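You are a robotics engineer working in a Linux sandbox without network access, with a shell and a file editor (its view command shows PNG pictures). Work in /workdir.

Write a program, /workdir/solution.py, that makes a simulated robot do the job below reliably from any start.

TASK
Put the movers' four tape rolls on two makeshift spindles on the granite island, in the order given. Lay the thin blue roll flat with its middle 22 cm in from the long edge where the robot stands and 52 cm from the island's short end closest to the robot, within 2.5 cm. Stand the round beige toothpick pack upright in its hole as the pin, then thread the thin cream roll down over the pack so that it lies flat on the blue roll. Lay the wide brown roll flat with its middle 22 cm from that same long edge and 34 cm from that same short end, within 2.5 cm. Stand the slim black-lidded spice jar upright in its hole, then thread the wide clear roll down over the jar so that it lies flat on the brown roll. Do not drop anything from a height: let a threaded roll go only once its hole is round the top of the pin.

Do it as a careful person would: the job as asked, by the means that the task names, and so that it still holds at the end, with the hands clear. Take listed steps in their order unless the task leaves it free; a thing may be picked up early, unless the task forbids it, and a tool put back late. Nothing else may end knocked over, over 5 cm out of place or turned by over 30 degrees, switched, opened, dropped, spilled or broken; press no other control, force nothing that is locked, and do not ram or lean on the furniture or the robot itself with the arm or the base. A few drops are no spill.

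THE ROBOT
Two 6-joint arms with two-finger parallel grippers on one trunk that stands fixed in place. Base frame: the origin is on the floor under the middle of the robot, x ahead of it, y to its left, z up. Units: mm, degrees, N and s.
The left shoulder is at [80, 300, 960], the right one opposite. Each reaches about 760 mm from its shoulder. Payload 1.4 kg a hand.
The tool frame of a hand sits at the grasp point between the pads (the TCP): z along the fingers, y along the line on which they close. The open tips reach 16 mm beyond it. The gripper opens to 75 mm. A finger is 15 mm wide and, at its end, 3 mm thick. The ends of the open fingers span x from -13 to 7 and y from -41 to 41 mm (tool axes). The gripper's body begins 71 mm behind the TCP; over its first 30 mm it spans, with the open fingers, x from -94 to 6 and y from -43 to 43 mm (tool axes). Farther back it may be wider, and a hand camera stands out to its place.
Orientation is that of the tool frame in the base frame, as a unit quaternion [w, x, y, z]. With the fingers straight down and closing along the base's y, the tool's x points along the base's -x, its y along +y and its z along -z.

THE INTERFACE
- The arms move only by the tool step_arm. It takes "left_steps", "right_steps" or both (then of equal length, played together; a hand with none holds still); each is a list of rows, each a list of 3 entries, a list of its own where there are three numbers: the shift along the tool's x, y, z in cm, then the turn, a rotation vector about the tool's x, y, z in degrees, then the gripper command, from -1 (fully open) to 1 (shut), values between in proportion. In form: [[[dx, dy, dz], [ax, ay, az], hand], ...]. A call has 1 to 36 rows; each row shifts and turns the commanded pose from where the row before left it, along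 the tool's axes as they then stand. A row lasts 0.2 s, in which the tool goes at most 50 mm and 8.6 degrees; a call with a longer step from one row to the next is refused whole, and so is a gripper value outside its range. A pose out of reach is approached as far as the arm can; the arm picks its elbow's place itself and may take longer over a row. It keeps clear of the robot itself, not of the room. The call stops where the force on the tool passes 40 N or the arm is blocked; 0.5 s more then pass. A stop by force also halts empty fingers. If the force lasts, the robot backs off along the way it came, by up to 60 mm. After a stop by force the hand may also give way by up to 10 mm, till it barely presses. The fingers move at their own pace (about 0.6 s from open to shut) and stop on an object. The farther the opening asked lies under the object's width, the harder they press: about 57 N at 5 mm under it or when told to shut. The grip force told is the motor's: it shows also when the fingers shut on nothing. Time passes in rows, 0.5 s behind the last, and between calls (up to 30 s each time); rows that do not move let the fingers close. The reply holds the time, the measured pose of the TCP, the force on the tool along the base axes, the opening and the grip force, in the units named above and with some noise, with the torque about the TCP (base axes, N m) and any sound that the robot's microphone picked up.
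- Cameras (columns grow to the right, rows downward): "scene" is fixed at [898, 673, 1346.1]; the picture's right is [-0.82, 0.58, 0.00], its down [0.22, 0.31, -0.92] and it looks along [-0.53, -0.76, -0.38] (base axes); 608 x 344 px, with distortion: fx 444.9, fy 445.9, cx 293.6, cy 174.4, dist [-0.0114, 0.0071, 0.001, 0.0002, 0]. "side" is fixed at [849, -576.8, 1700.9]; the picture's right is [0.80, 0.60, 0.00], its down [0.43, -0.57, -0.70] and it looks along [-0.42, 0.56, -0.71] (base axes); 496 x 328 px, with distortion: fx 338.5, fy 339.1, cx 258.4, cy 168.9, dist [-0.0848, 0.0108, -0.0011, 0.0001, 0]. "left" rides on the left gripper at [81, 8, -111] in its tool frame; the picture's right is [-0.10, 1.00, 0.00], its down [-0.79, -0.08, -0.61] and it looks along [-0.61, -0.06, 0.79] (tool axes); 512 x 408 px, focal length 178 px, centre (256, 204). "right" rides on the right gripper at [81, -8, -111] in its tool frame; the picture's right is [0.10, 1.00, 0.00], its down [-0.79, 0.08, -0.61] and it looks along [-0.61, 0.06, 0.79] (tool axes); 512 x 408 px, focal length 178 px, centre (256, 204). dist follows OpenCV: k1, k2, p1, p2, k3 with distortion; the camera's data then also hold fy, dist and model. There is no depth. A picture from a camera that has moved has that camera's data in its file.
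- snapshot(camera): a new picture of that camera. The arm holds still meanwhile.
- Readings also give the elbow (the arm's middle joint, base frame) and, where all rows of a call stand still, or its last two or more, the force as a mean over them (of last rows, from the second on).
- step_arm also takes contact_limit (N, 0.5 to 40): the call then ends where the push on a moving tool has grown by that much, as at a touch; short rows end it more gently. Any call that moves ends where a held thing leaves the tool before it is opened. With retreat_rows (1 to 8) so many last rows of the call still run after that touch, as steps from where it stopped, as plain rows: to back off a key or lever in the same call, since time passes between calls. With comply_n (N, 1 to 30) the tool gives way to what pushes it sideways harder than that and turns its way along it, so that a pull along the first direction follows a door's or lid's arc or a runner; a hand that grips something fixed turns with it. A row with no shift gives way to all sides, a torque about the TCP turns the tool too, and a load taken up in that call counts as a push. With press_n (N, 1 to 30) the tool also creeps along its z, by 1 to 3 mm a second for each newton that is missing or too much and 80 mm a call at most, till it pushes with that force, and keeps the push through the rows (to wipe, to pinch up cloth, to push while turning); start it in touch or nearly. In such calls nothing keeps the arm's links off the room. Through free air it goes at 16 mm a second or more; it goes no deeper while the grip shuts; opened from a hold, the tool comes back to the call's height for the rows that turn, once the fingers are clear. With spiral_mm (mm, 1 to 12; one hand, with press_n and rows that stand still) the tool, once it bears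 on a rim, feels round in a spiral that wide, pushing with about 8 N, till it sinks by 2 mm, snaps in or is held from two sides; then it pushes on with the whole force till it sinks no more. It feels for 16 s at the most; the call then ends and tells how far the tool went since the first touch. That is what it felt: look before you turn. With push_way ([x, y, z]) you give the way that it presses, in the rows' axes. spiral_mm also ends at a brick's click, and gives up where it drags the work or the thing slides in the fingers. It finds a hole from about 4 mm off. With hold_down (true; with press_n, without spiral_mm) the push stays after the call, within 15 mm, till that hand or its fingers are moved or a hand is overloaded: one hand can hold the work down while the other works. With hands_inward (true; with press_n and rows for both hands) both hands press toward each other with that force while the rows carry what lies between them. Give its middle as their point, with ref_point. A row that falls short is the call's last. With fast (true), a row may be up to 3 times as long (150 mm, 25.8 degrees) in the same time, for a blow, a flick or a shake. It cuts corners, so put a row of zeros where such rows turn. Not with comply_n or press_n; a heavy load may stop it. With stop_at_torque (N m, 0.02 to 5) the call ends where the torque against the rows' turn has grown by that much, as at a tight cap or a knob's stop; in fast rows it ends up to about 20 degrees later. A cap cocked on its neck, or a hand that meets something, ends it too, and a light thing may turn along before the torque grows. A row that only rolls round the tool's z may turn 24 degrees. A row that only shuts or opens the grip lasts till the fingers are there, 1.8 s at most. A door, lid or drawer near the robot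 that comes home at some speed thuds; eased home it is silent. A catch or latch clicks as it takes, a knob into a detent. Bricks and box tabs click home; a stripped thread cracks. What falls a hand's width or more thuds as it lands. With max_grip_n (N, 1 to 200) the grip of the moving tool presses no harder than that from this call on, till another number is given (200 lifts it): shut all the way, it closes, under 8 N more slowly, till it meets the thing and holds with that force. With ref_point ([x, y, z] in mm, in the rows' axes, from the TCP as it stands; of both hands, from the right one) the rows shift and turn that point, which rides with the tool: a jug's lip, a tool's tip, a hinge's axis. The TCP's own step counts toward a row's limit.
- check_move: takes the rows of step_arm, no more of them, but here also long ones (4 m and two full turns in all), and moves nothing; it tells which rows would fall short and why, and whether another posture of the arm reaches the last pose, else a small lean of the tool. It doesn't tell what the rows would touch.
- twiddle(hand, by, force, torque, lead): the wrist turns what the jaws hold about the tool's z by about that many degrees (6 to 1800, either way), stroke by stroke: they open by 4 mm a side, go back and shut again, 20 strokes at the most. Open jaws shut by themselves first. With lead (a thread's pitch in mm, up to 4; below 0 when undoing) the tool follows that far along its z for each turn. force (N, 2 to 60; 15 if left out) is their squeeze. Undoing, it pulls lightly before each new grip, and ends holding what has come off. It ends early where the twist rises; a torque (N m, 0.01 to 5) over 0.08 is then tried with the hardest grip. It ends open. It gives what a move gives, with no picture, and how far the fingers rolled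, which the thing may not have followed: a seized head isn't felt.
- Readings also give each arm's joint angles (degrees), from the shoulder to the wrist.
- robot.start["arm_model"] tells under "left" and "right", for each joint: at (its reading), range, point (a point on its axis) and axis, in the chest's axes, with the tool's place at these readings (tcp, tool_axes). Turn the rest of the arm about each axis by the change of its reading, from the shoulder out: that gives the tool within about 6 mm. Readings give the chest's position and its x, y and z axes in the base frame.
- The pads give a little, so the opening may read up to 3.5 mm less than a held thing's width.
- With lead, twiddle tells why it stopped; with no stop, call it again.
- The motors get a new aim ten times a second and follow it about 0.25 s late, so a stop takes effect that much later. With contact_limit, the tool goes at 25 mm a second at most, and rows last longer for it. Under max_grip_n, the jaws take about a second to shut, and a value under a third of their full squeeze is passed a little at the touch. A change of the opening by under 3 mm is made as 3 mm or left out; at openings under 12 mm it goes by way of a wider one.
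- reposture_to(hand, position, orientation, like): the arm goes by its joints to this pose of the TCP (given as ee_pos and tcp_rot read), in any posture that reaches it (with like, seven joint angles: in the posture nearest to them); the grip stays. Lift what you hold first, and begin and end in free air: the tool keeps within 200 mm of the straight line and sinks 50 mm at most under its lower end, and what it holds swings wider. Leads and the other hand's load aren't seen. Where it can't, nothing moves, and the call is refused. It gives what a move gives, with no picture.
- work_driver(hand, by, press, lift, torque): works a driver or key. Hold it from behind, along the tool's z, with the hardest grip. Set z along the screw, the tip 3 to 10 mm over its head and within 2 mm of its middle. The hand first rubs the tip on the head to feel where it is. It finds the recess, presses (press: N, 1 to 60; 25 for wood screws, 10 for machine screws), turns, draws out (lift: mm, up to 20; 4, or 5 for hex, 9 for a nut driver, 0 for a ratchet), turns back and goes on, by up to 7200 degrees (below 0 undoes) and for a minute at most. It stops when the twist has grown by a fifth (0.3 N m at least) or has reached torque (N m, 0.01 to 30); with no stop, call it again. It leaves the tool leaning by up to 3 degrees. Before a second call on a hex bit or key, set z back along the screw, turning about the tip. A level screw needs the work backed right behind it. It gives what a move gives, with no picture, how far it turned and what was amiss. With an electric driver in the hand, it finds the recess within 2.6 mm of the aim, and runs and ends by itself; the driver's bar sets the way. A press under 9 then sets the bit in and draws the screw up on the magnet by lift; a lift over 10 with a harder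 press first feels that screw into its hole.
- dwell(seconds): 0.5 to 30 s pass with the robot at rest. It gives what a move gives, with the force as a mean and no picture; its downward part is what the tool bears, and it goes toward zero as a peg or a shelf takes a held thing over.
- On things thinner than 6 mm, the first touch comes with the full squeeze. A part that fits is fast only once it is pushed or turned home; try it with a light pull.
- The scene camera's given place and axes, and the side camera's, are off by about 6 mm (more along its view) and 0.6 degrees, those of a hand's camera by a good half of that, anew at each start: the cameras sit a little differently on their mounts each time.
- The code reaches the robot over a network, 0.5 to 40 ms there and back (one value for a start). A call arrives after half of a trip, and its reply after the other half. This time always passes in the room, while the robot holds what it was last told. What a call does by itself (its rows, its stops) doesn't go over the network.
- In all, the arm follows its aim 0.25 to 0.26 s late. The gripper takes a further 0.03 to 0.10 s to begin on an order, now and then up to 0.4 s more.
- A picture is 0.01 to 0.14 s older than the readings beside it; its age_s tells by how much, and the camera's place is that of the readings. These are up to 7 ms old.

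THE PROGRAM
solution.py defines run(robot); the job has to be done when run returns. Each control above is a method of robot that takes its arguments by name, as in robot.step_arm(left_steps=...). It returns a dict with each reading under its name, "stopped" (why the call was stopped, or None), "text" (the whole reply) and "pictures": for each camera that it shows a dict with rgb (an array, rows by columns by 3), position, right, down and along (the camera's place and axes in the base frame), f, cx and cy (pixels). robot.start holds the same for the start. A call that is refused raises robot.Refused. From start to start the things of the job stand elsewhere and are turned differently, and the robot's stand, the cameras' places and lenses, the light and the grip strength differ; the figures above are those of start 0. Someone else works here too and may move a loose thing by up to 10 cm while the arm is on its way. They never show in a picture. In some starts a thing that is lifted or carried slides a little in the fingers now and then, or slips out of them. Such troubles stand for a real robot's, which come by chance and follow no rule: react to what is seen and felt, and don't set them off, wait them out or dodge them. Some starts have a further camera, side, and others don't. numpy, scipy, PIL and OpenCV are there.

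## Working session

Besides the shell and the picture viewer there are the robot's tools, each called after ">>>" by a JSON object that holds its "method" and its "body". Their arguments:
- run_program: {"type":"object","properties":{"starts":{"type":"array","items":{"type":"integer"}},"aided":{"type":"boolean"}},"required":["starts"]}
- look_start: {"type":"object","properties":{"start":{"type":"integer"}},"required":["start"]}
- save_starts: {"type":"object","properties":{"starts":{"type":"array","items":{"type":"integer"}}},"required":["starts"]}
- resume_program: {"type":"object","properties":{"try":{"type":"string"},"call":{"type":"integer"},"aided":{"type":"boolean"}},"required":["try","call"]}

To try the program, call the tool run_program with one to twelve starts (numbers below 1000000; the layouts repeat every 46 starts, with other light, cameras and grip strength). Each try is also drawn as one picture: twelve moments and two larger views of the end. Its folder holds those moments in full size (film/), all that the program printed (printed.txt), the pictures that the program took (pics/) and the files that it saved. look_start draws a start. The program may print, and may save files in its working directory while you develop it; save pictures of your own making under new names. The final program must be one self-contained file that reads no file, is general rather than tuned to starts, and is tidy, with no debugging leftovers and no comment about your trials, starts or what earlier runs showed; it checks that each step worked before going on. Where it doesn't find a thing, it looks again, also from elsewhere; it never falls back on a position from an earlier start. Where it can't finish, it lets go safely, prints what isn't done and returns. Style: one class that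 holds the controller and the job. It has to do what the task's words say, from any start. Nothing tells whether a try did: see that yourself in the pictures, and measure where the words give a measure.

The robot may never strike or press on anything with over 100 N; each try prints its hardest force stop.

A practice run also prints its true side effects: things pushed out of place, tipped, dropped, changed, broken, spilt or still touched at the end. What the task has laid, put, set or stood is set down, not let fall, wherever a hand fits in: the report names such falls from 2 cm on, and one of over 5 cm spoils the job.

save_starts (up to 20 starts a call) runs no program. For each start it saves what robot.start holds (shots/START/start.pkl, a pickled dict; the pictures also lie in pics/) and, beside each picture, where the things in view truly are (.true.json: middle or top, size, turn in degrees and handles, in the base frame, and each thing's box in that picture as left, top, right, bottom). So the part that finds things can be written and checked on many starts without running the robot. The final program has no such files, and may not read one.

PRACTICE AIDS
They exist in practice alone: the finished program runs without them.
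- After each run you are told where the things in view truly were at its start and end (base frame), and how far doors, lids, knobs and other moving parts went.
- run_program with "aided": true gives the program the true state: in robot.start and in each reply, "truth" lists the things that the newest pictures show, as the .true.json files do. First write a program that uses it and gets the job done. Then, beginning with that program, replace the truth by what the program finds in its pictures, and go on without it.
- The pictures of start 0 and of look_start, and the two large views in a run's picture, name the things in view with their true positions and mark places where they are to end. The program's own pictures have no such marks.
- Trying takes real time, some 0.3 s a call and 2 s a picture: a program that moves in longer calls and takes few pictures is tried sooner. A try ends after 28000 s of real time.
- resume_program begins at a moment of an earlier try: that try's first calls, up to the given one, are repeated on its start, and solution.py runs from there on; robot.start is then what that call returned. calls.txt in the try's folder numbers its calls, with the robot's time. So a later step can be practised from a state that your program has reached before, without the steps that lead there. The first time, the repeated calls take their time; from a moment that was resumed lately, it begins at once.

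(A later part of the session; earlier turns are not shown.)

```bash
cd /workdir; ls; ls src dev; wc -l src/*.py dev/core.py; cat src/build.sh; cat src/head.py src/init.py
```

```text
dev
ds
pics
runs
shots
solution.py
src
start0
view
dev:
__pycache__
aided.py
arm_view.py
core.py
data.py
e1.py
e2.py
e3.py
e4.py
e5.py
e6.py
e7.py
e8.py
ed.py
fk.py
geo.py
grid.py
harness.py
kin.py
label.py
mont.py
p1.py
p2.py
plan0.py
r1.py
s1.py
s2.py
s3.py
showlog.py
solution_018.py
src_011
summ.py
sweep.py
t1.py
t10.py
t11.py
t12.py
t13.py
t14.py
t2.py
t3.py
t4.py
t5.py
t6.py
t7.py
t8.py
t9.py
track.py
v.py

src:
build.sh
head.py
init.py
job.py
know.py
move.py
plan.py
see.py
   198 src/head.py
    27 src/init.py
   233 src/job.py
   211 src/know.py
    92 src/move.py
   179 src/plan.py
   229 src/see.py
  1169 dev/core.py
  2338 total
cd /workdir/src; cat head.py init.py see.py know.py plan.py move.py job.py > ../dev/core.py
cat ../dev/core.py ../dev/harness.py > ../solution.py
"""Threads four tape rolls on two makeshift spindles on the granite island.

Things are round, so a pose is six numbers: the middle of the foot and the axis. One Kalman filter holds
these poses, the island's corner and the error of every camera. Units are mm and degrees.
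"""
import contextlib
import itertools
from types import SimpleNamespace as Record

import cv2
import numpy as np
from scipy.spatial import KDTree
from scipy.spatial.transform import Rotation

TOP, SLAB = 914.0, 30.0
UP = np.array([0.0, 0.0, 1.0])
HANDS = {"left": 1, "right": -1}
HAND_ERROR = np.array([5, 5, 7, 3, 3, 3.0])
HAND_DRIFT = np.array([1.8, 1.8, 1.8, 0.4, 0.4, 0.4])
CAMERA_ERROR = np.array([6, 6, 6, 0.5, 0.5, 0.5])

# The island's edges: a point counted from the corner, and the direction with the top on its right.
EDGES = {"long edge": ((0, -450, 0), (0, 1, 0)), "short end": ((240, 0, 0), (1, 0, 0))}

# Mean and spread of log brightness, warmth, tint and upright stripes, with the granite's colour as zero.
PAINTS = {
    "granite": ((0, 0, 0, -0.45), (0.11, 0.04, 0.012, 0.45)),
    "shade": ((-0.3, 0.02, 0.015, -0.4), (0.2, 0.06, 0.025, 0.55)),
    "glare": ((0.3, -0.11, -0.01, -0.3), (0.16, 0.06, 0.016, 0.6)),
    "blue": ((-0.65, -0.56, -0.12, -0.4), (0.25, 0.1, 0.07, 0.8)),
    "blue top": ((-0.15, -0.52, -0.09, -0.4), (0.2, 0.14, 0.08, 0.9)),
    "cream": ((0, -0.045, -0.029, -0.5), (0.17, 0.026, 0.009, 0.6)),
    "cream top": ((0.43, -0.09, -0.043, -0.5), (0.09, 0.03, 0.015, 0.9)),
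    "brown": ((-0.72, 0.45, 0.01, -0.2), (0.17, 0.09, 0.025, 0.8)),
    "brown top": ((-0.22, 0.3, 0.025, -0.6), (0.17, 0.13, 0.028, 0.8)),
    "clear": ((-0.3, 0.35, -0.125, -0.3), (0.17, 0.06, 0.025, 0.8)),
    "clear top": ((0.17, 0.24, -0.125, -0.6), (0.11, 0.09, 0.035, 0.9)),
    "card": ((-0.55, 0.165, -0.01, -0.6), (0.22, 0.04, 0.018, 0.7)),
    "card top": ((0.07, 0.14, -0.045, -0.6), (0.15, 0.08, 0.03, 1.0)),
    "sticks": ((-0.1, -0.01, 0.002, 0.65), (0.17, 0.027, 0.01, 0.55)),
    "stick tips": ((0.45, -0.09, -0.03, -0.2), (0.07, 0.028, 0.024, 0.6)),
    "label": ((0.05, -0.13, -0.005, -0.1), (0.26, 0.04, 0.02, 0.8)),
    "spice": ((-1.05, 0.13, 0.6, -0.3), (0.42, 0.1, 0.17, 0.9)),
    "lid": ((-1.45, -0.14, 0.02, -0.4), (0.5, 0.07, 0.055, 1.0)),
    "lid top": ((-0.6, -0.21, -0.005, -0.6), (0.2, 0.05, 0.025, 0.8)),
}
UNGLARED = np.float32([-0.05, 0.026, 0])
PAINT = {name: index for index, name in enumerate(PAINTS)}
TELLING = np.array([0.4 if name.startswith(("card", "label", "lid")) else 1 for name in PAINTS] + [0, 0])
STONE, NOTHING = len(PAINTS), len(PAINTS) + 1


def thing(*tubes):
    """A thing made of tubes: outer radius, inner radius, bottom, top, paint of the wall, paint of the top."""
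    return Record(tubes=[(*tube[:4], PAINT[tube[4]], PAINT[tube[5]]) for tube in tubes],
                  radius=tubes[0][0], hole=tubes[-1][1], height=tubes[-1][3])


def roll(paint, radius, height):
    top = paint + " top"
    return thing((radius, 44, 1.4, height - 1.4, paint, top), (44, 41, 0, height, top, top),
                 (41, 38, 0, height, "card", "card top"))


THINGS = {
    "blue": roll("blue", 50, 24),
    "brown": roll("brown", 54, 48),
    "clear": roll("clear", 54, 48),
    "jar": thing((22, 0, 3, 13, "spice", "spice"), (22, 0, 13, 71, "label", "spice"), (22, 0, 71, 76, "spice", "spice"),
                 (19.6, 0, 76, 86.5, "spice", "spice"), (19.5, 0, 86.5, 99.3, "lid", "lid top")),
    "cream": roll("cream", 50, 24),
    "pack": thing((30.7, 0, 1.5, 67, "sticks", "stick tips")),
}

# The steps in their order. Per thing: what it goes into or onto, the height at which it rests, how far over
# that it is let go, and how far over that it clears what is there.
STEPS = {
    "blue": Record(hosts=(), level=0, fall=0, rise=20, task="lay the blue roll in its place"),
    "pack": Record(hosts=("blue",), level=0, fall=0, rise=38, task="stand the toothpick pack in the blue roll"),
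    "cream": Record(hosts=("blue", "pack"), level=24, fall=15, rise=55, task="thread the cream roll over the pack"),
    "brown": Record(hosts=(), level=0, fall=0, rise=20, task="lay the brown roll in its place"),
    "jar": Record(hosts=("brown",), level=0, fall=0, rise=62, task="stand the spice jar in the brown roll"),
    "clear": Record(hosts=("brown", "jar"), level=48, fall=0, rise=65, task="thread the clear roll over the jar"),
}
ASIDE = Record(hosts=(), level=0, fall=0, rise=20)
SITES = {"blue": (220, -520), "brown": (220, -340)}

# One finger's outline as the hand camera sees it, in tool axes with y counted from the pad.
FINGER = np.array([(-53, 0, -55), (-8, 0, 14.4), (7.5, 0, 16), (6, 2.4, 16), (5.3, 7.6, -10.6), (6.5, 24.4, -53.6),
                   (8, 24, -66), (-60, 24, -70)])

# Balls round the hand (x, y, z, radius in tool axes): one finger, counted from its pad, and the rest.
FINGER_BALLS = np.array([(-1, 2, 11, 6), (-3, 3, -2, 10), (-8, 6, -20, 15), (-16, 12, -40, 22), (-16, 14, -62, 24),
                         (-55, 10, -62, 24)])
HAND_BALLS = np.array([(-20, 22, -88, 30), (-20, -22, -88, 30), (-68, 22, -88, 30), (-68, -22, -88, 30),
                       (-44, 0, -130, 35), (-44, 0, -170, 42), (-44, 0, -240, 45),
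                       (20, 4, -122, 10), (45, 6, -122, 10), (65, 7, -122, 10), (88, 8, -120, 17)])
HEADINGS = np.arange(-50, 51, 10)
IMPOSSIBLE = 1000
SPARE = 7  # Nearer than this to its full stretch, the soft arm cannot be steered.

# Where the left hand waits and where else it looks from: place, heading and tilt. The right one mirrors it.
LOOKOUTS = [((330, 400, 1080), -15, 25), ((420, 170, 1110), -15, 35), ((360, 600, 1080), 5, 30)]


def unit(vectors):
    return vectors / (np.linalg.norm(vectors, axis=-1, keepdims=True) + 1e-12)


def turn(rotation_vector):
    return Rotation.from_rotvec(rotation_vector, degrees=True).as_matrix()


def twist(axes):
    return Rotation.from_matrix(axes).as_rotvec(degrees=True)


def frame(point, axes=np.eye(3)):
    """One frame, or a stack of them."""
    result = np.zeros(max(np.shape(point)[:-1], axes.shape[:-2], key=len) + (4, 4))
    result[..., :3, :3], result[..., :3, 3], result[..., 3, 3] = axes, point, 1
    return result


def facing(heading, tilt):
    """The tool's axes with the fingers tilted from straight down toward a heading."""
    return turn([0, 0, heading]) @ turn([0, 180 - tilt, 0])


def between(start, end, pace):
    """Frames that lead evenly from one to the other, without the first."""
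    shift, swing = end[:3, 3] - start[:3, 3], twist(start[:3, :3].T @ end[:3, :3])
    count = 1 + int(max(np.linalg.norm(shift) / pace, np.linalg.norm(swing) / 7))
    shares = np.arange(1, count + 1)[:, None] / count
    return frame(start[:3, 3] + shares * shift, start[:3, :3] @ turn(shares * swing))


def carried(by, pose):
    """A thing's pose, given in the frame `by`, in that frame's parent."""
    return np.r_[by[:3, :3] @ pose[:3] + by[:3, 3], by[:3, :3] @ pose[3:]]


def blur(image, sigma):
    return cv2.GaussianBlur(image, (0, 0), sigma)


def project(view, points):
    depth = points[..., 2:]
    return np.where(depth > 5, points[..., :2] / np.maximum(depth, 5) * view.focal + view.centre, -99)


def cells(view, points):
    """Row and column of the pixels that show the points; those outside land on the unusable border."""
    scale = view.focal / np.maximum(points[..., 2], 0.01)
    return tuple(np.clip(points[..., i] * scale + float(view.centre[i] + 0.5), 0, size - 1).astype(np.int32)
                 for i, size in zip((1, 0), view.usable.shape))


def sample(image, pixels):
    return cv2.remap(image, pixels.astype(np.float32), None, cv2.INTER_LINEAR, borderMode=cv2.BORDER_REPLICATE)


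def cast(name, pose, rays):
    """How far along each ray from the camera it meets the thing, and the paint there."""
    foot, axis, shape = pose[:3], unit(pose[3:]), THINGS[name]
    depth, paint = np.full(len(rays), np.inf), np.full(len(rays), NOTHING)
    middle = foot + axis * shape.height / 2
    if middle @ middle - np.max(unit(rays) @ middle, initial=0) ** 2 > shape.radius ** 2 + shape.height ** 2 / 4:
        return depth, paint
    eye_height, rise = -foot @ axis, rays @ axis + 1e-9
    eye, flat = -foot - eye_height * axis, rays - rise[:, None] * axis
    a, b = (flat ** 2).sum(1) + 1e-9, flat @ eye

    def within(radius):
        root = np.sqrt(np.maximum(b * b - a * (eye @ eye - radius ** 2), 0))
        return (-b - root) / a, (-b + root) / a

    for outer, inner, bottom, top, wall, face in shape.tubes:
        ends = (bottom - eye_height) / rise, (top - eye_height) / rise
        enter, leave = within(outer)
        enter, leave = np.maximum(enter, np.minimum(*ends)), np.minimum(leave, np.maximum(*ends))
        hole = within(inner)
        enter = np.where((enter > hole[0]) & (enter < hole[1]), hole[1], enter)
        hit = (enter > 0) & (enter < leave) & (enter < depth)
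        depth[hit], paint[hit] = enter[hit], np.where(enter == ends[1], face, wall)[hit]
    return depth, paint


def climb(score, start, spread, rounds, rng):
    """Cross-entropy search for the best score; `score` gets the present guess and the tries round it."""
    best, scatter = start, 2 * spread
    for _ in range(rounds):
        tries = best + rng.standard_normal((240, len(start))) @ np.linalg.cholesky(scatter).T
        surprise = ((tries - start) * np.linalg.solve(spread, (tries - start).T).T).sum(1)
        elite = tries[np.argsort(0.004 * surprise - score(best, tries))[:14]]
        best, scatter = elite.mean(0), 1.5 * np.cov(elite.T) + 0.1 * scatter
    return best


class Job:
    def __init__(self, robot):
        self.robot, self.now, self.rng = robot, robot.start, np.random.default_rng(0)
        pictures = robot.start["pictures"]
        self.fixed = [camera for camera in pictures if camera not in HANDS]
        self.part = {name: 6 * i + np.arange(6) for i, name in enumerate([*THINGS, *HANDS, *self.fixed])}
        size = 6 * len(self.part) + 3
        self.part.update({name: [size - 1 - i] for i, name in enumerate([*EDGES, "yaw"])})
        self.state, self.doubt = np.zeros(size), np.zeros((size, size))
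        self.found, self.unsure, self.setbacks = set(), set(THINGS), []
        self.held, self.granite, self.arms = {}, {}, {}
        self.assume("long edge", 300, 300)
        self.assume("short end", 250, 300)
        self.assume("yaw", 0, 0.5)
        for camera in self.fixed:
            self.assume(camera, 0, CAMERA_ERROR)
        for hand in HANDS:
            self.assume(hand, 0, HAND_ERROR)
            tool = self.reading(hand)
            self.arms[hand] = Record(mount=np.linalg.inv(tool) @ self.camera_frame(pictures[hand]),
                                     mount_error=np.zeros(3), seen_at=tool, aim=tool, jaws=75, parked=False,
                                     chain=self.chain(robot.start["arm_model"][hand], robot.start["chest position"]))

    def reading(self, hand):
        w, x, y, z = self.now[hand + "_tcp_rot"]
        return frame(self.now[hand + "_ee_pos"], Rotation.from_quat([x, y, z, w]).as_matrix())
```

```bash
cd /workdir; cat src/move.py
```

```text
    # ---- Moving

    def move(self, hand, aims=(), pace=30, rest=0, **options):
        """Commands the hand through the aims; raises RuntimeError if it is stopped or loses its load."""
        arm, path = self.arms[hand], [self.arms[hand].aim]
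        for aim in aims:
            path += list(between(path[-1], aim, pace))
        path = np.array(path + path[-1:] * rest)
        rows = [[(step[:3, 3] / 10).tolist(), twist(step[:3, :3]).tolist(), float(1 - arm.jaws / 37.5)]
                for step in np.linalg.inv(path[:-1]) @ path[1:]]
        arm.aim, arm.parked = path[-1], arm.parked and not len(aims)
        for first in range(0, len(rows), 36):
            self.now = self.robot.step_arm(**{hand + "_steps": rows[first:first + 36]}, **options)
            trouble = self.now["stopped"] or next((key for key in self.now if "out of reach" in key), None)
            if trouble:
                arm.aim = self.reading(hand)
            for name in list(self.held):
                if self.now[self.held[name] + "_grip_width"] < 6:
                    self.lose(name)
                    trouble = f"the {name} has slipped out of the fingers"
            if trouble:
                raise RuntimeError(trouble)

    def lose(self, name):
        foot = self.pose(name)[:3]
        del self.held[name]
        self.stand(name, np.r_[foot[:2], TOP], 20)
        self.unsure.add(name)

    def come_to_rest(self, hand):
        """A joint that sticks may break free late, so this waits till the readings stand still."""
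        for _ in range(4):
            before = self.reading(hand)
            self.move(hand, rest=1)
            if abs(self.reading(hand) - before).max() < 1.5:
                break

    def set_jaws(self, hand, width, **options):
        self.arms[hand].jaws = min(width, 75)
        self.move(hand, rest=3, **options)

    def reachable(self, hand, aim, point=np.zeros(3)):
        """The nearest aim that leaves the elbow a little bent: drawn back, or tilted up about a point of the load."""
        backs, tilts = np.reshape(np.mgrid[0:60, 0:13 if point.any() else 1], (2, -1, 1))
        tilted = aim @ frame(point, turn(tilts * [0, -1, 0])) @ frame(-point)
        aims = frame(-backs * self.outward(hand, aim[:3, 3])) @ tilted
        return aims[np.argmin((backs + 2.5 * tilts)[:, 0] + 100 * np.maximum(SPARE - self.margins(hand, aims)[0], 0))]

    def travel(self, hand, goal):
        """Goes round the things to a goal in free air."""
        sag = np.clip(self.arms[hand].aim[2, 3] - self.reading(hand)[2, 3], 12, 30)
        aims = [self.reachable(hand, frame(sag * UP) @ self.aims(hand, tool)) for tool in self.route(hand, goal)]
        self.move(hand, aims, 20 if self.held else 30)

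    def steer(self, hand, goal, point=np.zeros(3), stride=14):
        """Leads a point of the tool straight to where the goal has it, making up for sag and friction.

        Upright corrections are halved where the arm overshoots, and grow where it sticks.
        """
        arm, where = self.arms[hand], lambda tool: tool[:3, :3] @ point + tool[:3, 3]
        start, end = where(self.tool(hand)), where(goal)
        count, gain, last = 1 + int(np.linalg.norm(end - start) / stride), 0.7, 0
        for index in range(count + 6):
            tool, lag = self.tool(hand), (arm.aim - self.reading(hand))[:3, 3]
            miss = start + (end - start) * min(index / count, 1) - where(tool)
            level = abs(miss[2]) < 2
            if index >= count and not level:
                gain = gain / 2 if miss[2] * last < 0 else min(1.5 * gain, 1.1) if abs(miss[2] - last) < 1 else gain
            shift = miss * [1, 1, 0 if level else gain] + (end - start) / count * (index < count)
            shift, last = unit(shift) * min(np.linalg.norm(shift), 1.5 * stride), miss[2]
            swing = twist(goal[:3, :3] @ tool[:3, :3].T)
            swing *= 0.7 * (np.linalg.norm(swing) > 1.5)
            aim = self.reachable(hand, frame(where(arm.aim) + shift, turn(swing)) @ frame(-where(arm.aim)) @ arm.aim, point)
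            arrived = index >= count and level and np.linalg.norm(where(aim) - where(arm.aim)) < 1.6
            if arrived or (lag[2] < -20 and shift[2] <= 0) or (np.linalg.norm(lag) > 40 and shift @ lag > 0):
                break
            self.move(hand, [aim], 10, rest=1)

    def rise(self, hand, height):
        self.steer(hand, self.backed(self.tool(hand), height), stride=25)

    def go_to_lookout(self, hand, index=0):
        place, heading, tilt = LOOKOUTS[index]
        if index or not self.arms[hand].parked:
            self.travel(hand, frame(np.multiply(place, [1, HANDS[hand], 1]), facing(HANDS[hand] * heading, tilt)))
            self.arms[hand].parked = index == 0

    def park(self, but=None):
        for hand in HANDS:
            if hand != but:
                self.go_to_lookout(hand)
```

```bash
cd /workdir; cat src/job.py
```

```text
    # ---- The job

    def picture(self, camera):
        if camera in HANDS:
            self.come_to_rest(camera)
        return self.robot.snapshot(camera=camera)["pictures"][camera]

    def look(self, camera, wanted=(), edges=False):
        seen = self.study(self.develop(camera, self.picture(camera)), wanted, edges)
        self.unsure -= seen
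        return seen

    def begin(self):
        """Takes stock of the room, brings the hands over the top and finds how their cameras sit."""
        for camera in self.fixed:
            self.unsure -= self.study(self.develop(camera, self.robot.start["pictures"][camera]), THINGS, True)
        for hand, arm in self.arms.items():
            raised = frame(max(1020 - arm.aim[2, 3], 0) * UP) @ arm.aim
            self.move(hand, [raised, raised @ frame(np.zeros(3), turn([0, -14, 0]))])
        self.park()
        for hand in HANDS:
            picture = self.picture(hand)
            self.calibrate(self.develop(hand, picture))
            self.unsure -= self.study(self.develop(hand, picture), THINGS, True)

    def survey(self):
        """Looks from one place after another till every thing and edge is found, first nearby and then anywhere."""
        views = [(camera, None) for camera in self.fixed]
        views += [(hand, index) for index in range(len(LOOKOUTS)) for hand in HANDS]
        for _ in range(2):
            for camera, lookout in views:
                if not self.unsure and self.found >= set(EDGES):
                    return
                self.park(but=camera)
                if camera in HANDS:
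                    self.go_to_lookout(camera, lookout)
                self.look(camera, [name for name in THINGS if name in self.unsure], True)
            self.found -= self.unsure
        if self.unsure or not self.found >= set(EDGES):
            raise LookupError("not found: " + ", ".join({*THINGS, *EDGES} - self.found))

    def goal(self, name):
        """Where a thing's foot belongs."""
        if name in SITES:
            return carried(self.island(self.state), np.r_[SITES[name], 0, UP])[:3]
        return np.r_[self.pose(STEPS[name].hosts[-1])[:2], TOP + STEPS[name].level]

    def done(self, name):
        hosts = STEPS[name].hosts
        if not self.found >= {name, *hosts, *EDGES} or name in self.held or name in self.unsure:
            return False
        if hosts:
            inner, outer = sorted((THINGS[name], THINGS[hosts[-1]]), key=lambda shape: shape.hole)
            play = outer.hole - inner.radius + 7
        else:
            play = 22 if any(self.done(pin) for pin in STEPS if STEPS[pin].hosts == (name,)) else 12
        miss, axis = np.split(self.pose(name) - np.r_[self.goal(name), 0, 0, 0], 2)
        return np.hypot(*miss[:2]) < play and abs(miss[2]) < 9 and unit(axis)[2] > np.cos(np.radians(10))

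    def sight(self, hand, name):
        """Makes sure by a picture that the thing is still where the hand is going."""
        expected = self.pose(name)[:3]
        if name not in self.look(hand, [name]):
            self.unsure.add(name)
            raise RuntimeError(f"the {name} is not in sight")
        if np.linalg.norm(self.pose(name)[:3] - expected) > 20:
            raise RuntimeError(f"the {name} is not where it was")

    def close_in(self, plan):
        """Brings the open fingers round the thing; gives how far their tips get past where they are to grip."""
        name, hand = plan.name, plan.hand
        axes = np.array([np.cross(plan.stance[:3, 1], UP), plan.stance[:3, 1], UP])
        for _ in range(4):
            self.steer(hand, self.stance(plan))
            self.sight(hand, name)
            ahead, aside, above = axes @ (self.tool(hand) - self.stance(plan))[:3, 3]
            spent = self.margins(hand, self.arms[hand].aim)[0] < SPARE + 2
            if (spent or abs(ahead) < 5) and abs(aside) < 3 and abs(above) < 3.5:
                break
        past = ahead + 16 * axes[0] @ plan.stance[:3, 2]
        if abs(aside) > 8 or above > 7 or past < -15:
            raise RuntimeError(f"the fingers do not get round the {name}")
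        return past

    def pick(self, plan):
        """Takes hold of the thing; tells whether the hold is good enough to carry it."""
        name, hand, shape = plan.name, plan.hand, THINGS[plan.name]
        far, near = ((75, 50), (35, 0)) if shape.hole else ((70, 110), (15, 55))
        self.park(but=hand)
        self.arms[hand].jaws = 46 if shape.hole else 75
        self.travel(hand, self.stance(plan, *far))
        self.sight(hand, name)
        plan = self.plan(name, plan.target, plan.step, [hand])
        if plan.cost >= IMPOSSIBLE:
            raise RuntimeError(f"the {hand} hand has no way to the {name}")
        self.travel(hand, self.stance(plan, *near))
        self.steer(hand, self.stance(plan, *near))
        self.sight(hand, name)
        past = self.close_in(plan)
        self.set_jaws(hand, 0, max_grip_n=30 if name == "pack" else 200)
        wall = shape.radius - shape.hole
        least, most = (wall - 5, wall + 11) if shape.hole else (wall, 2 * wall + 4)
        if not least < self.now[hand + "_grip_width"] < most:
            self.unsure.add(name)
            raise RuntimeError(f"the fingers have not caught the {name}")
        self.grabbed(name, hand)
        return shape.hole or (past > 8 and self.grip(name)[2, 3] < shape.height - 3)

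    def draw_in(self, name):
        """Brings a pin that only the fingertips hold nearer, just off the top, to be taken anew."""
        hand = self.held[name]
        self.steer(hand, self.backed(self.tool(hand), 10, 5))
        self.steer(hand, self.backed(self.tool(hand), 0, 45))
        self.look(hand, [name])
        self.rise(hand, TOP - self.pose(name)[2])
        self.release(name, ASIDE)

    def carry(self, plan):
        if not self.pick(plan):
            return self.draw_in(plan.name)
        self.rise(plan.hand, 35)
        self.look(plan.hand, [plan.name])
        self.put(plan.name, plan.step, plan.target)

    def check_place(self, name, step, target):
        """Makes sure that the held thing's place is as planned, and gives the heading to put it there with."""
        turns, costs = self.stances(self.held[name], name, self.grip(name)[None], target, step)
        if not all(map(self.done, step.hosts)) or (step.hosts and np.linalg.norm(self.goal(name) - target) > 25):
            raise RuntimeError(f"the place for the {name} is not as it was")
        if costs[0] >= IMPOSSIBLE:
            raise RuntimeError(f"the {name} cannot be put down as it is held")
        return turns[0]

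    def put(self, name, step, target):
        """Brings the held thing over its place, lines it up by pictures, lowers it and lets go."""
        hand, heading = self.held[name], self.check_place(name, step, target)
        in_hand = lambda: self.state[self.part[name]][:3]
        bias = heading[:, 1] * np.sign(self.grip(name)[1, 3]) * (3 if step.level else 0)
        place = lambda: (self.goal(name) if step is STEPS[name] else target) + bias
        stance = lambda height: frame(place() + height * UP, heading) @ self.grip(name)
        self.travel(hand, stance(step.rise + 8))
        looks = (self.look(camera, step.hosts[:1]) for camera in (hand, *self.fixed))
        if not any(seen & set(step.hosts) or not step.hosts for seen in looks):
            self.unsure |= set(step.hosts)
        for attempt in range(5):
            self.check_place(name, step, target)
            self.steer(hand, stance(step.rise), in_hand())
            seen = self.look(hand, [name])
            if name in seen and np.hypot(*(self.pose(name)[:2] - place()[:2])) < 2.6 + 0.6 * attempt:
                break
        else:
            raise RuntimeError(f"the {name} does not line up")
        for _ in range(3):
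            self.steer(hand, stance(step.fall), in_hand(), 9)
            self.look(hand)
            miss = self.pose(name)[:3] - place() - step.fall * UP
            if miss[2] < 5 and np.hypot(*miss[:2]) < 6:
                break
        if miss[2] > 10:
            raise RuntimeError(f"the {name} does not go down")
        self.release(name, step)

    def release(self, name, step):
        """Opens the fingers, draws them out and sees how the thing lies."""
        foot, hand = np.r_[self.pose(name)[:2], TOP + step.level], self.held.pop(name)
        self.assume(name, np.r_[foot, UP], [5, 5, 5, 0.07, 0.07, 0])
        self.unsure.add(name)
        self.set_jaws(hand, self.now[hand + "_grip_width"] + (7 if step.level else 14 if THINGS[name].hole else 25))
        self.rise(hand, 40)
        self.travel(hand, self.backed(self.tool(hand), 20, 45))
        if name in self.look(hand, [name]) and self.done(name):
            self.stand(name, np.r_[self.pose(name)[:2], foot[2]], 2.5)

    def recover(self):
        """Gets the hands clear after a setback, and sets a held thing aside."""
        for hand, arm in self.arms.items():
            if not arm.parked:
                if hand not in self.held.values() and arm.jaws == 0:
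                    self.set_jaws(hand, self.now[hand + "_grip_width"] + 20)
                self.rise(hand, np.clip(TOP + 140 - self.tool(hand)[2, 3], 0, 50))
        for name, hand in list(self.held.items()):
            self.look(hand, [name])
            cost = lambda spot: (self.stances(hand, name, self.grip(name)[None], spot, ASIDE)[1][0]
                                 + 0.1 * np.linalg.norm(spot - self.pose(name)[:3]))
            self.put(name, ASIDE, min(self.spare_spots(name), key=cost))

    def work(self):
        """Carries things till every step holds, also after a last look with the hands clear."""
        checked, troubled = False, False
        for _ in range(30):
            try:
                if troubled:
                    self.recover()
                troubled = False
                self.survey()
                name = next((name for name in STEPS if not self.done(name)), None)
                if name:
                    checked = False
                    self.carry(self.choose(name))
                elif checked:
                    return self.park()
                else:
                    checked, self.unsure = True, {name for name in THINGS if THINGS[name].hole}
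            except RuntimeError as trouble:
                print("Setback:", trouble)
                troubled = True
                self.setbacks.append(str(trouble))
                if self.setbacks.count(str(trouble)) > 4:
                    raise

    def let_go(self):
        """Lowers whatever is still held till it touches, and takes the hands away."""
        for name, hand in list(self.held.items()):
            with contextlib.suppress(RuntimeError):
                down = frame((TOP - 5 - self.pose(name)[2]) * UP) @ self.arms[hand].aim
                self.move(hand, [self.reachable(hand, down)], 5, contact_limit=15)
            if name in self.held:
                self.release(name, ASIDE)
        self.park()

    def run(self):
        for phase in (self.begin, self.work, self.let_go):
            try:
                phase()
            except (RuntimeError, LookupError, self.robot.Refused) as trouble:
                print("Stopped:", trouble)
        left = [step.task for name, step in STEPS.items() if not self.done(name)]
        print("Not done: " + "; ".join(left) if left else "Both spindles are done.")


def run(robot):
    Job(robot).run()
```

```bash
cd /workdir; cat src/plan.py; cat src/know.py
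```

```text
    # ---- Planning; `tools` are true frames of a hand, `aims` are frames as its motors read them

    @staticmethod
    def chain(model, chest):
        """An arm as three links in the upright plane that its first joint turns."""
        points, axes, joints = np.add(model["point"], chest), np.array(model["axis"]), [1, 3, 4]
        wrist = points[6] + axes[6] * ((points[5] - points[6]) @ axes[6])
        flat = [complex((point - points[0]) @ np.cross(axes[1], UP), point[2]) for point in (*points[joints], wrist)]
        return Record(base=points[0], shoulder=flat[0], links=np.diff(flat), at=np.array(model["at"])[joints],
                      limits=np.array(model["range"])[joints], wrist=model["tool_axes"] @ (wrist - chest - model["tcp"]))

    def outward(self, hand, points):
        return unit((points - self.arms[hand].chain.base) * [1, 1, 0])

    def aims(self, hand, tools):
        error = self.state[self.part[hand]]
        return frame(-error[:3]) @ tools @ frame(np.zeros(3), turn(-error[3:]))

    def margins(self, hand, aims):
        """At each aim, the mm to the arm's full stretch and the degrees to its joints' ends."""
        chain = self.arms[hand].chain
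        wrist = aims[..., :3, 3] + aims[..., :3, :3] @ chain.wrist
        outward, lengths = self.outward(hand, wrist), abs(chain.links)
        x, y, z, place = ((v * outward).sum(-1) + 1j * v[..., 2]
                          for v in (*np.moveaxis(aims[..., :3, :3], -1, 0), wrist - chain.base * [1, 1, 0]))
        span = place - lengths[2] * z / abs(z) - chain.shoulder
        cosine = (lengths[0] ** 2 + abs(span) ** 2 - lengths[1] ** 2) / (2 * lengths[0] * abs(span))
        upper = lengths[0] * np.exp(1j * (np.angle(span) + np.arccos(np.clip(cosine, -1, 1))))
        joints = chain.at - np.diff(np.angle(np.stack([upper, span - upper, z], -1) / chain.links, True), prepend=0)
        bend, spin = np.arccos(np.minimum(abs(z), 1)), np.arctan2((y / z).imag, -(x / z).imag)
        degrees = np.minimum(np.minimum(joints - chain.limits[:, 0], chain.limits[:, 1] - joints).min(-1),
                             np.minimum(85 - np.degrees(bend), 115 - abs(np.degrees(spin))))
        return lengths[:2].sum() - abs(span), degrees

    def reach(self, hand, tools):
        """About how many mm the arm has to spare."""
        stretch, degrees = self.margins(hand, self.aims(hand, tools))
        return np.minimum(stretch, np.where(degrees < 0, 15, 3) * degrees)

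    def balls(self, hand, jaws):
        finger = FINGER_BALLS + [0, jaws / 2, 0, 0]
        return np.vstack([finger, finger * [1, -1, 1, 1], HAND_BALLS * [1, HANDS[hand], 1, 1]])

    def load(self, name):
        """Balls along the rims of a held thing, in tool axes."""
        shape, ring = THINGS[name], turn(np.arange(0, 360, 30)[:, None] * UP)[:, :, 0]
        rims = np.vstack([(shape.radius - 8) * ring + height * UP for height in (10, shape.height - 10)])
        body = np.linalg.inv(self.grip(name))
        return np.c_[rims @ body[:3, :3].T + body[:3, 3], np.full(len(rims), 10)]

    def room(self, tools, balls, ignored):
        """How far the balls stay from the top and from the things on it."""
        points = (tools[..., :3, :3] @ balls[:, :3].T).swapaxes(-1, -2) + tools[..., None, :3, 3]
        gaps = points[..., 2] - TOP + 10
        for name in self.found & set(THINGS) - set(self.held) - set(ignored):
            offsets = points - self.pose(name)[:3]
            beside = np.hypot(offsets[..., 0], offsets[..., 1]) - THINGS[name].radius
            above = offsets[..., 2] - THINGS[name].height
            gaps = np.minimum(gaps, np.where(np.minimum(beside, above) > 0, np.hypot(beside, above),
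                                             np.maximum(beside, above)))
        return (gaps - balls[:, 3]).min(-1)

    @staticmethod
    def grips(name):
        """Ways to take a thing, as tool frames counted from its foot, and their costs.

        A roll is pinched by its wall, a pin near its top. The higher the grip, the flatter the hand can lie
        without its camera meeting the top, and the farther it reaches.
        """
        shape, ways = THINGS[name], []
        for tilt in range(20, 57, 3) if shape.hole else range(28, 93, 2):
            axes = facing(0, tilt)
            if shape.hole:
                depth = 12 + shape.height / 8
                for side in (1, -1):
                    tip = [0.35 * depth * np.tan(np.radians(tilt)), side * ((shape.radius + shape.hole) / 2 - 1.5),
                           shape.height - depth]
                    ways.append((frame(tip - axes @ [3, 0, 16], axes), 0.2 * tilt))
            else:
                tip, deep = -axes[2] @ [7, 0, 16], 14 if name == "pack" else 6 - 10 * axes[2, 2]
                ways += [(frame((shape.height - depth) * UP, axes), 0.2 * tilt + extra)
                         for depth, extra in ((deep, 0), (11 - tip, 20), (7 - tip, 45))]
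        return map(np.array, zip(*ways))

    def grip(self, name):
        """The tool's frame counted from the foot of the thing that it holds."""
        foot, axis = np.split(self.state[self.part[name]], 2)
        axis = unit(axis)
        ahead = unit(np.cross([0, 1, 0], axis))
        return np.linalg.inv(frame(foot, np.array([ahead, np.cross(axis, ahead), axis]).T))

    @staticmethod
    def backed(tools, up, back=0):
        """Tools raised, and drawn back against their heading."""
        return frame(up * UP - back * unit(np.cross(tools[..., :3, 1], UP))) @ tools

    def stance(self, plan, up=0, back=0):
        return self.backed(frame(self.pose(plan.name)[:3]) @ plan.stance, up, back)

    def stances(self, hand, name, grips, foot, step=None):
        """For each grip the heading's turn and the cost of taking the thing at a place, or of putting it there."""
        shape, outward = THINGS[name], self.outward(hand, foot)
        turns = turn((np.degrees(np.arctan2(outward[1], outward[0])) + HEADINGS)[:, None] * UP)
        tools = frame(foot, turns)[:, None] @ grips
        if step:
            way, jaws = [(step.fall, 0), (step.rise + 5, 0)], 24 if shape.hole else 75
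        else:
            way, jaws = [(0, 0), (35, 0) if shape.hole else (15, 55)], 46 if shape.hole else 75
        path = np.stack([self.backed(tools, *offset) for offset in way])
        reach = self.reach(hand, path).min(0)
        room = self.room(path, self.balls(hand, jaws), (name, *step.hosts) if step and shape.hole else [name]).min(0)
        barred = (reach < (-10 if shape.hole and name not in self.held else -30)) | (room < 3 - 5 * (name in self.held))
        cost = (0.05 * abs(HEADINGS[:, None]) + 0.04 * np.maximum(25 - reach, 0) ** 2 + 4 * np.maximum(-reach, 0)
                + 0.04 * np.maximum(25 - room, 0) ** 2 + IMPOSSIBLE * barred)
        return turns[cost.argmin(0)], cost.min(0) + IMPOSSIBLE * (self.gap(name, foot, step) < 8)

    def gap(self, name, foot, step):
        """How far from the others a thing would stand that is put there."""
        others = self.found & set(THINGS) - {name, *step.hosts} if step else ()
        return min((np.linalg.norm((self.pose(other)[:3] - foot)[:2]) - THINGS[other].radius - THINGS[name].radius
                    for other in others), default=np.inf)

    def plan(self, name, target, step, hands=HANDS):
        """The cheapest hand and grip that carry a thing to a place."""
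        source, (grips, own_costs) = self.pose(name)[:3], self.grips(name)
        middle, plans = np.mean([self.goal(site) for site in SITES], 0), []
        for hand in hands:
            turns, costs = self.stances(hand, name, grips, source)
            costs += own_costs + self.stances(hand, name, grips, target, step)[1]
            costs += 4 * (grips[:, 1, 3] * (source - middle)[1] > 44 * 200)
            costs += self.rng.uniform(0, min(len(self.setbacks), 4), len(costs))
            best = costs.argmin()
            plans.append(Record(name=name, hand=hand, step=step, target=target, cost=costs[best],
                                stance=frame(np.zeros(3), turns[best]) @ grips[best]))
        return min(plans, key=lambda plan: plan.cost)

    def spare_spots(self, name):
        """Free places on the top for setting a thing aside."""
        island = self.island(self.state)
        spots = [carried(island, np.r_[x, y, 0, UP])[:3] for x in (80, 150, 220) for y in range(-740, -79, 60)]
        return [spot for spot in spots if self.gap(name, spot, ASIDE) > 35
                and all(np.linalg.norm(spot - self.goal(site)) > 140 for site in SITES)]

    def choose(self, name):
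        """The next carry toward a step: the step itself, or one that sets its thing or an obstacle aside."""
        direct = lambda: self.plan(name, self.goal(name), STEPS[name])
        best = direct()
        for other in list(STEPS)[list(STEPS).index(name):]:
            kept = self.pose(other)
            for spot in self.spare_spots(other) if best.cost > 50 else ():
                plan = self.plan(other, spot, ASIDE)
                self.state[self.part[other][:3]] = spot
                plan.cost += 15 + direct().cost
                self.state[self.part[other]] = kept
                best = min(best, plan, key=lambda plan: plan.cost)
        if best.cost >= IMPOSSIBLE:
            self.unsure.add(name)
            raise RuntimeError(f"the {name} is out of reach or hemmed in")
        return best

    def route(self, hand, goal):
        """Corners of a short way to the goal that keeps the hand and its load off everything."""
        start, balls = self.tool(hand), self.balls(hand, self.now[hand + "_grip_width"])
        balls = np.vstack([balls, *(self.load(name) for name in self.held if self.held[name] == hand)])
        ends = np.array([start, goal])
        at_ends = np.minimum(self.room(ends, balls, ()), 25)
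        offsets = (0, 0), (30, 0), (60, 0), (100, 0), (30, 30), (60, 40), (100, 60), (60, 90), (110, 110), (150, 150)
        raised = [[frame(up * UP - back * self.outward(hand, end[:3, 3])) @ end for up, back in offsets] for end in ends]

        def cost(corners):
            path = np.concatenate([between(*leg, 15) for leg in itertools.pairwise([start, *corners])])
            from_ends = np.linalg.norm(path[:, None, :3, 3] - ends[:, :3, 3], axis=2)
            wanted = np.minimum((at_ends + 0.4 * from_ends).min(1), 30)
            return (np.linalg.norm(np.diff(path[:, :3, 3], axis=0, prepend=ends[:1, :3, 3]), axis=1).sum()
                    + 60 * np.maximum(wanted - self.room(path, balls, ()), 0).max()
                    + 500 * np.maximum(1 - self.reach(hand, path), 0).max())

        return min(((*pair, goal) for pair in itertools.product(*raised)), key=cost)

    # ---- The filter

    def assume(self, name, value, deviations):
        """Sets one part of the state anew, unrelated to the rest."""
        part = self.part[name]
        self.state[part], self.doubt[part], self.doubt[:, part] = value, 0, 0
        self.doubt[part, part] = np.square(deviations)

    def loosen(self, name, deviations):
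        self.doubt[self.part[name], self.part[name]] += np.square(deviations)

    def stand(self, name, foot, deviation):
        """Notes that a thing stands upright about there."""
        self.assume(name, np.r_[foot, UP], [deviation, deviation, 0.5, 0.005, 0.005, 0])
        self.found.add(name)

    def drift(self, hand, tool):
        """A hand's error changes as it moves, and wildly so along the arm where the elbow is nearly straight."""
        arm = self.arms[hand]
        change = np.linalg.inv(arm.seen_at) @ tool
        way = np.linalg.norm(change[:3, 3]) / 100 + Rotation.from_matrix(change[:3, :3]).magnitude() / 0.3
        kept = np.exp(-(0.3 + way) * (HAND_DRIFT / HAND_ERROR) ** 2 / 2)
        wild = np.interp(self.margins(hand, np.array([arm.seen_at, tool]))[0].min(), [2, 8, 40], [25, 10, 0])
        part, outward, arm.seen_at = self.part[hand], self.outward(hand, tool[:3, 3]), tool
        self.state[part] *= kept
        self.doubt[part] *= kept[:, None]
        self.doubt[:, part] *= kept
        self.loosen(hand, HAND_ERROR * np.sqrt(1 - kept ** 2))
        self.doubt[np.ix_(part[:3], part[:3])] += wild ** 2 * (np.outer(outward, outward) + 0.12 * np.diag(UP))

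    def truly(self, camera, told, state):
        error = state[self.part[camera]]
        return frame(told[:3, 3] + error[:3], told[:3, :3] @ turn(error[3:]))

    def placed(self, view, state):
        """Where the view's camera really was."""
        if view.camera not in HANDS:
            return self.truly(view.camera, view.told, state)
        arm = self.arms[view.camera]
        return self.truly(view.camera, view.tool, state) @ arm.mount @ frame(arm.mount_error)

    def island(self, state):
        """The frame of the island's near corner."""
        x, y, yaw = (state[self.part[name][0]] for name in (*EDGES, "yaw"))
        return frame(turn(yaw * UP) @ [x, y, TOP], turn(yaw * UP))

    def expected(self, view, name, state):
        """The pose of a thing or an island's edge in the camera's frame; a held thing's state is in tool axes."""
        if name in EDGES:
            island, (middle, run) = self.island(state), np.array(EDGES[name], float)
            outside = (view.told[:3, 3] - island[:3, 3]) @ np.cross(UP, run) > 0
            pose = carried(island, np.r_[middle - SLAB * outside * UP, run])
        else:
            pose = state[self.part[name]]
        if name in self.held:
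            arm = self.arms[self.held[name]]
            if self.held[name] == view.camera:
                return carried(np.linalg.inv(arm.mount @ frame(arm.mount_error)), pose)
            pose = carried(self.truly(self.held[name], self.reading(self.held[name]), state), pose)
        return carried(np.linalg.inv(self.placed(view, state)), pose)

    def poses(self, view, but=None):
        return {name: self.expected(view, name, self.state) for name in THINGS if name in self.found and name != but}

    def linearise(self, view, name, state):
        pose, slopes = self.expected(view, name, state), np.zeros((6, len(state)))
        for part in {view.camera, name, self.held.get(name, "yaw")}:
            for index in self.part[part]:
                nudged = state + 1e-3 * (np.arange(len(state)) == index)
                slopes[:, index] = (self.expected(view, name, nudged) - pose) * 1e3
        return pose, slopes

    @staticmethod
    def slack(pose):
        """Covariance of what the plain shapes leave unexplained."""
        result = np.diag([0.3 + pose[:3] @ pose[:3] * 0.002 ** 2] * 3 + [0.015 ** 2] * 3)
        result[:3, :3] += np.outer(pose[:3], pose[:3]) * 0.012 ** 2
        return result

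    def measure(self, view, name):
        """Fits a thing or an edge near where it is expected; None where too little of it is in view."""
        pose, slopes = self.linearise(view, name, self.state)
        others = self.poses(view, name)
        patch = self.patch(name, pose, others)
        if patch.on @ view.usable[cells(view, patch.points)] < 0.25:
            return None
        return self.fit(view, name, pose, slopes @ self.doubt @ slopes.T + self.slack(pose), others)

    def absorb(self, view, name, sight):
        """Corrects the state by a sighting, unless the two contradict each other."""
        state, noise = self.state, sight.noise + self.slack(sight.pose)
        for _ in range(3):
            pose, slopes = self.linearise(view, name, state)
            news = sight.pose - pose - slopes @ (self.state - state)
            weight = np.linalg.inv(slopes @ self.doubt @ slopes.T + noise)
            gain = self.doubt @ slopes.T @ weight
            state = self.state + gain @ news
        sight.surprise = news @ weight @ news
        if sight.surprise > 30:
            return False
        doubt = self.doubt - gain @ slopes @ self.doubt
        self.state, self.doubt = state, (doubt + doubt.T) / 2
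        return True

    def candidates(self, view, name, around=None):
        """Sightings of an upright thing anywhere on the top, or within a hand's breadth of a place; best first."""
        x, y = self.island(self.state)[:2, 3]
        y = y if "short end" in self.found else 700
        spots = np.dstack(np.broadcast_arrays(*np.ogrid[x + 10:920:7, -650:y - 10:7], TOP)).reshape(-1, 3)
        if around is not None:
            spots = spots[np.linalg.norm(spots - around, axis=1) < 160]
        for other in self.found & set(THINGS) - set(self.held) - {name}:
            gap = np.linalg.norm((spots - self.state[self.part[other]][:3])[:, :2], axis=1)
            spots = spots[(gap > THINGS[name].radius + THINGS[other].radius - 20)
                          | (gap < abs(THINGS[name].hole - THINGS[other].hole) / 2)]
        if STEPS[name].level and self.found >= set(STEPS[name].hosts):
            spots = np.vstack([spots, self.goal(name)])
        kept, sights = (self.state.copy(), self.doubt.copy(), set(self.found)), []
        for spot in self.scan(view, name, spots, self.poses(view, name)):
            self.stand(name, spot, 12)
            sights.append(self.measure(view, name))
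            if sights[-1]:
                sights[-1].spot = spot
        self.state, self.doubt, self.found = kept
        return sorted(filter(None, sights), key=lambda sight: -sight.quality)

    # ---- Looking

    def follow(self, view, name):
        """Sees a known thing or edge where it is expected, and learns from it; notes it if its place is empty."""
        if name in THINGS:
            self.loosen(name, [1, 1, 1, 0.025, 0.025, 0.025] if name in self.held else [0.3, 0.3, 0, 0, 0, 0])
        sight = self.measure(view, name)
        plain = bool(sight) and min(sight.colours, sight.edges) > 0.25 and sight.quality > 0.35
        good = plain and self.absorb(view, name, sight)
        if sight and not good and (plain or sight.quality < 0.3):
            view.missed.add(name)
        self.note(view, name, sight, good)
        return good

    def search(self, view, name, quality):
        """Looks for a thing that is not where it was, or has not been seen yet."""
        if name in self.held:
            self.loosen(name, [7, 7, 7, 0.15, 0.15, 0.15])
            return self.follow(view, name)
        around = self.state[self.part[name]][:3] if name in self.found else None
        for sight in self.candidates(view, name, around)[:1]:
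            self.note(view, name + "?", sight, sight.quality > quality)
            if sight.quality > quality:
                self.stand(name, sight.spot, 40)
                return self.absorb(view, name, sight)
        return False

    def search_edge(self, view, name):
        """Slides an edge across the picture to where the granite ends."""
        kept, scores = self.state[self.part[name]], {}
        for place in np.arange(*((200, 520) if name == "long edge" else (60, 800)), 6.0):
            self.assume(name, place, 12)
            pose = self.expected(view, name, self.state)
            scores[place] = self.rate(view, self.patch(name, pose, self.poses(view)), pose, pose[None])[0]
        self.assume(name, max(scores, key=scores.get), 12)
        sight = self.measure(view, name)
        self.note(view, name + "?", sight, True)
        self.assume(name, kept, 300)
        if sight and sight.colours > 0.45 and sight.edges > 0.35:
            self.assume(name, max(scores, key=scores.get), 50)
            self.absorb(view, name, sight)
            self.found.add(name)

    def study(self, view, wanted=(), edges=False):
        """Learns what a view shows, surest things first; gives the names of those seen."""
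        def prominence(name):
            pose = self.expected(view, name, self.state)
            patch = self.patch(name, pose, self.poses(view, name))
            shown = patch.on @ view.usable[cells(view, patch.points)]
            return shown / np.linalg.norm(pose[:3]) * (1 if THINGS[name].hole else 0.4)

        order = sorted(self.found & set(THINGS), key=prominence, reverse=True)
        seen = {name for name in order if self.follow(view, name)}
        if view.camera in HANDS and view.missed - set(self.held) and seen <= set(self.held):
            doubt = self.doubt.copy()
            self.loosen(view.camera, 1.5 * HAND_ERROR)
            seen |= {name for name in order if name not in self.held and self.follow(view, name)}
            if seen <= set(self.held):
                self.doubt = doubt
        lost = [name for name in THINGS if name in {*wanted, *view.missed} - seen]
        seen |= {name for name in lost if self.search(view, name, 0.4 if name in wanted else 0.55)}
        for name in EDGES if edges else ():
            if name in self.found:
                self.follow(view, name)
            elif name == "long edge" or "long edge" in self.found:
                self.search_edge(view, name)
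        return seen

    def note(self, view, name, sight, good):
        pass

    def grabbed(self, name, hand):
        """Notes that a thing now rides with the hand."""
        self.assume(name, carried(np.linalg.inv(self.tool(hand)), self.pose(name)), [4, 4, 4, 0.06, 0.06, 0.06])
        self.held[name] = hand

    def tool(self, hand):
        """Where the hand really is."""
        return self.truly(hand, self.reading(hand), self.state)

    def pose(self, name):
        """A thing's pose in the base frame."""
        pose, hand = self.state[self.part[name]], self.held.get(name)
        return carried(self.tool(hand), pose) if hand else pose.copy()
```

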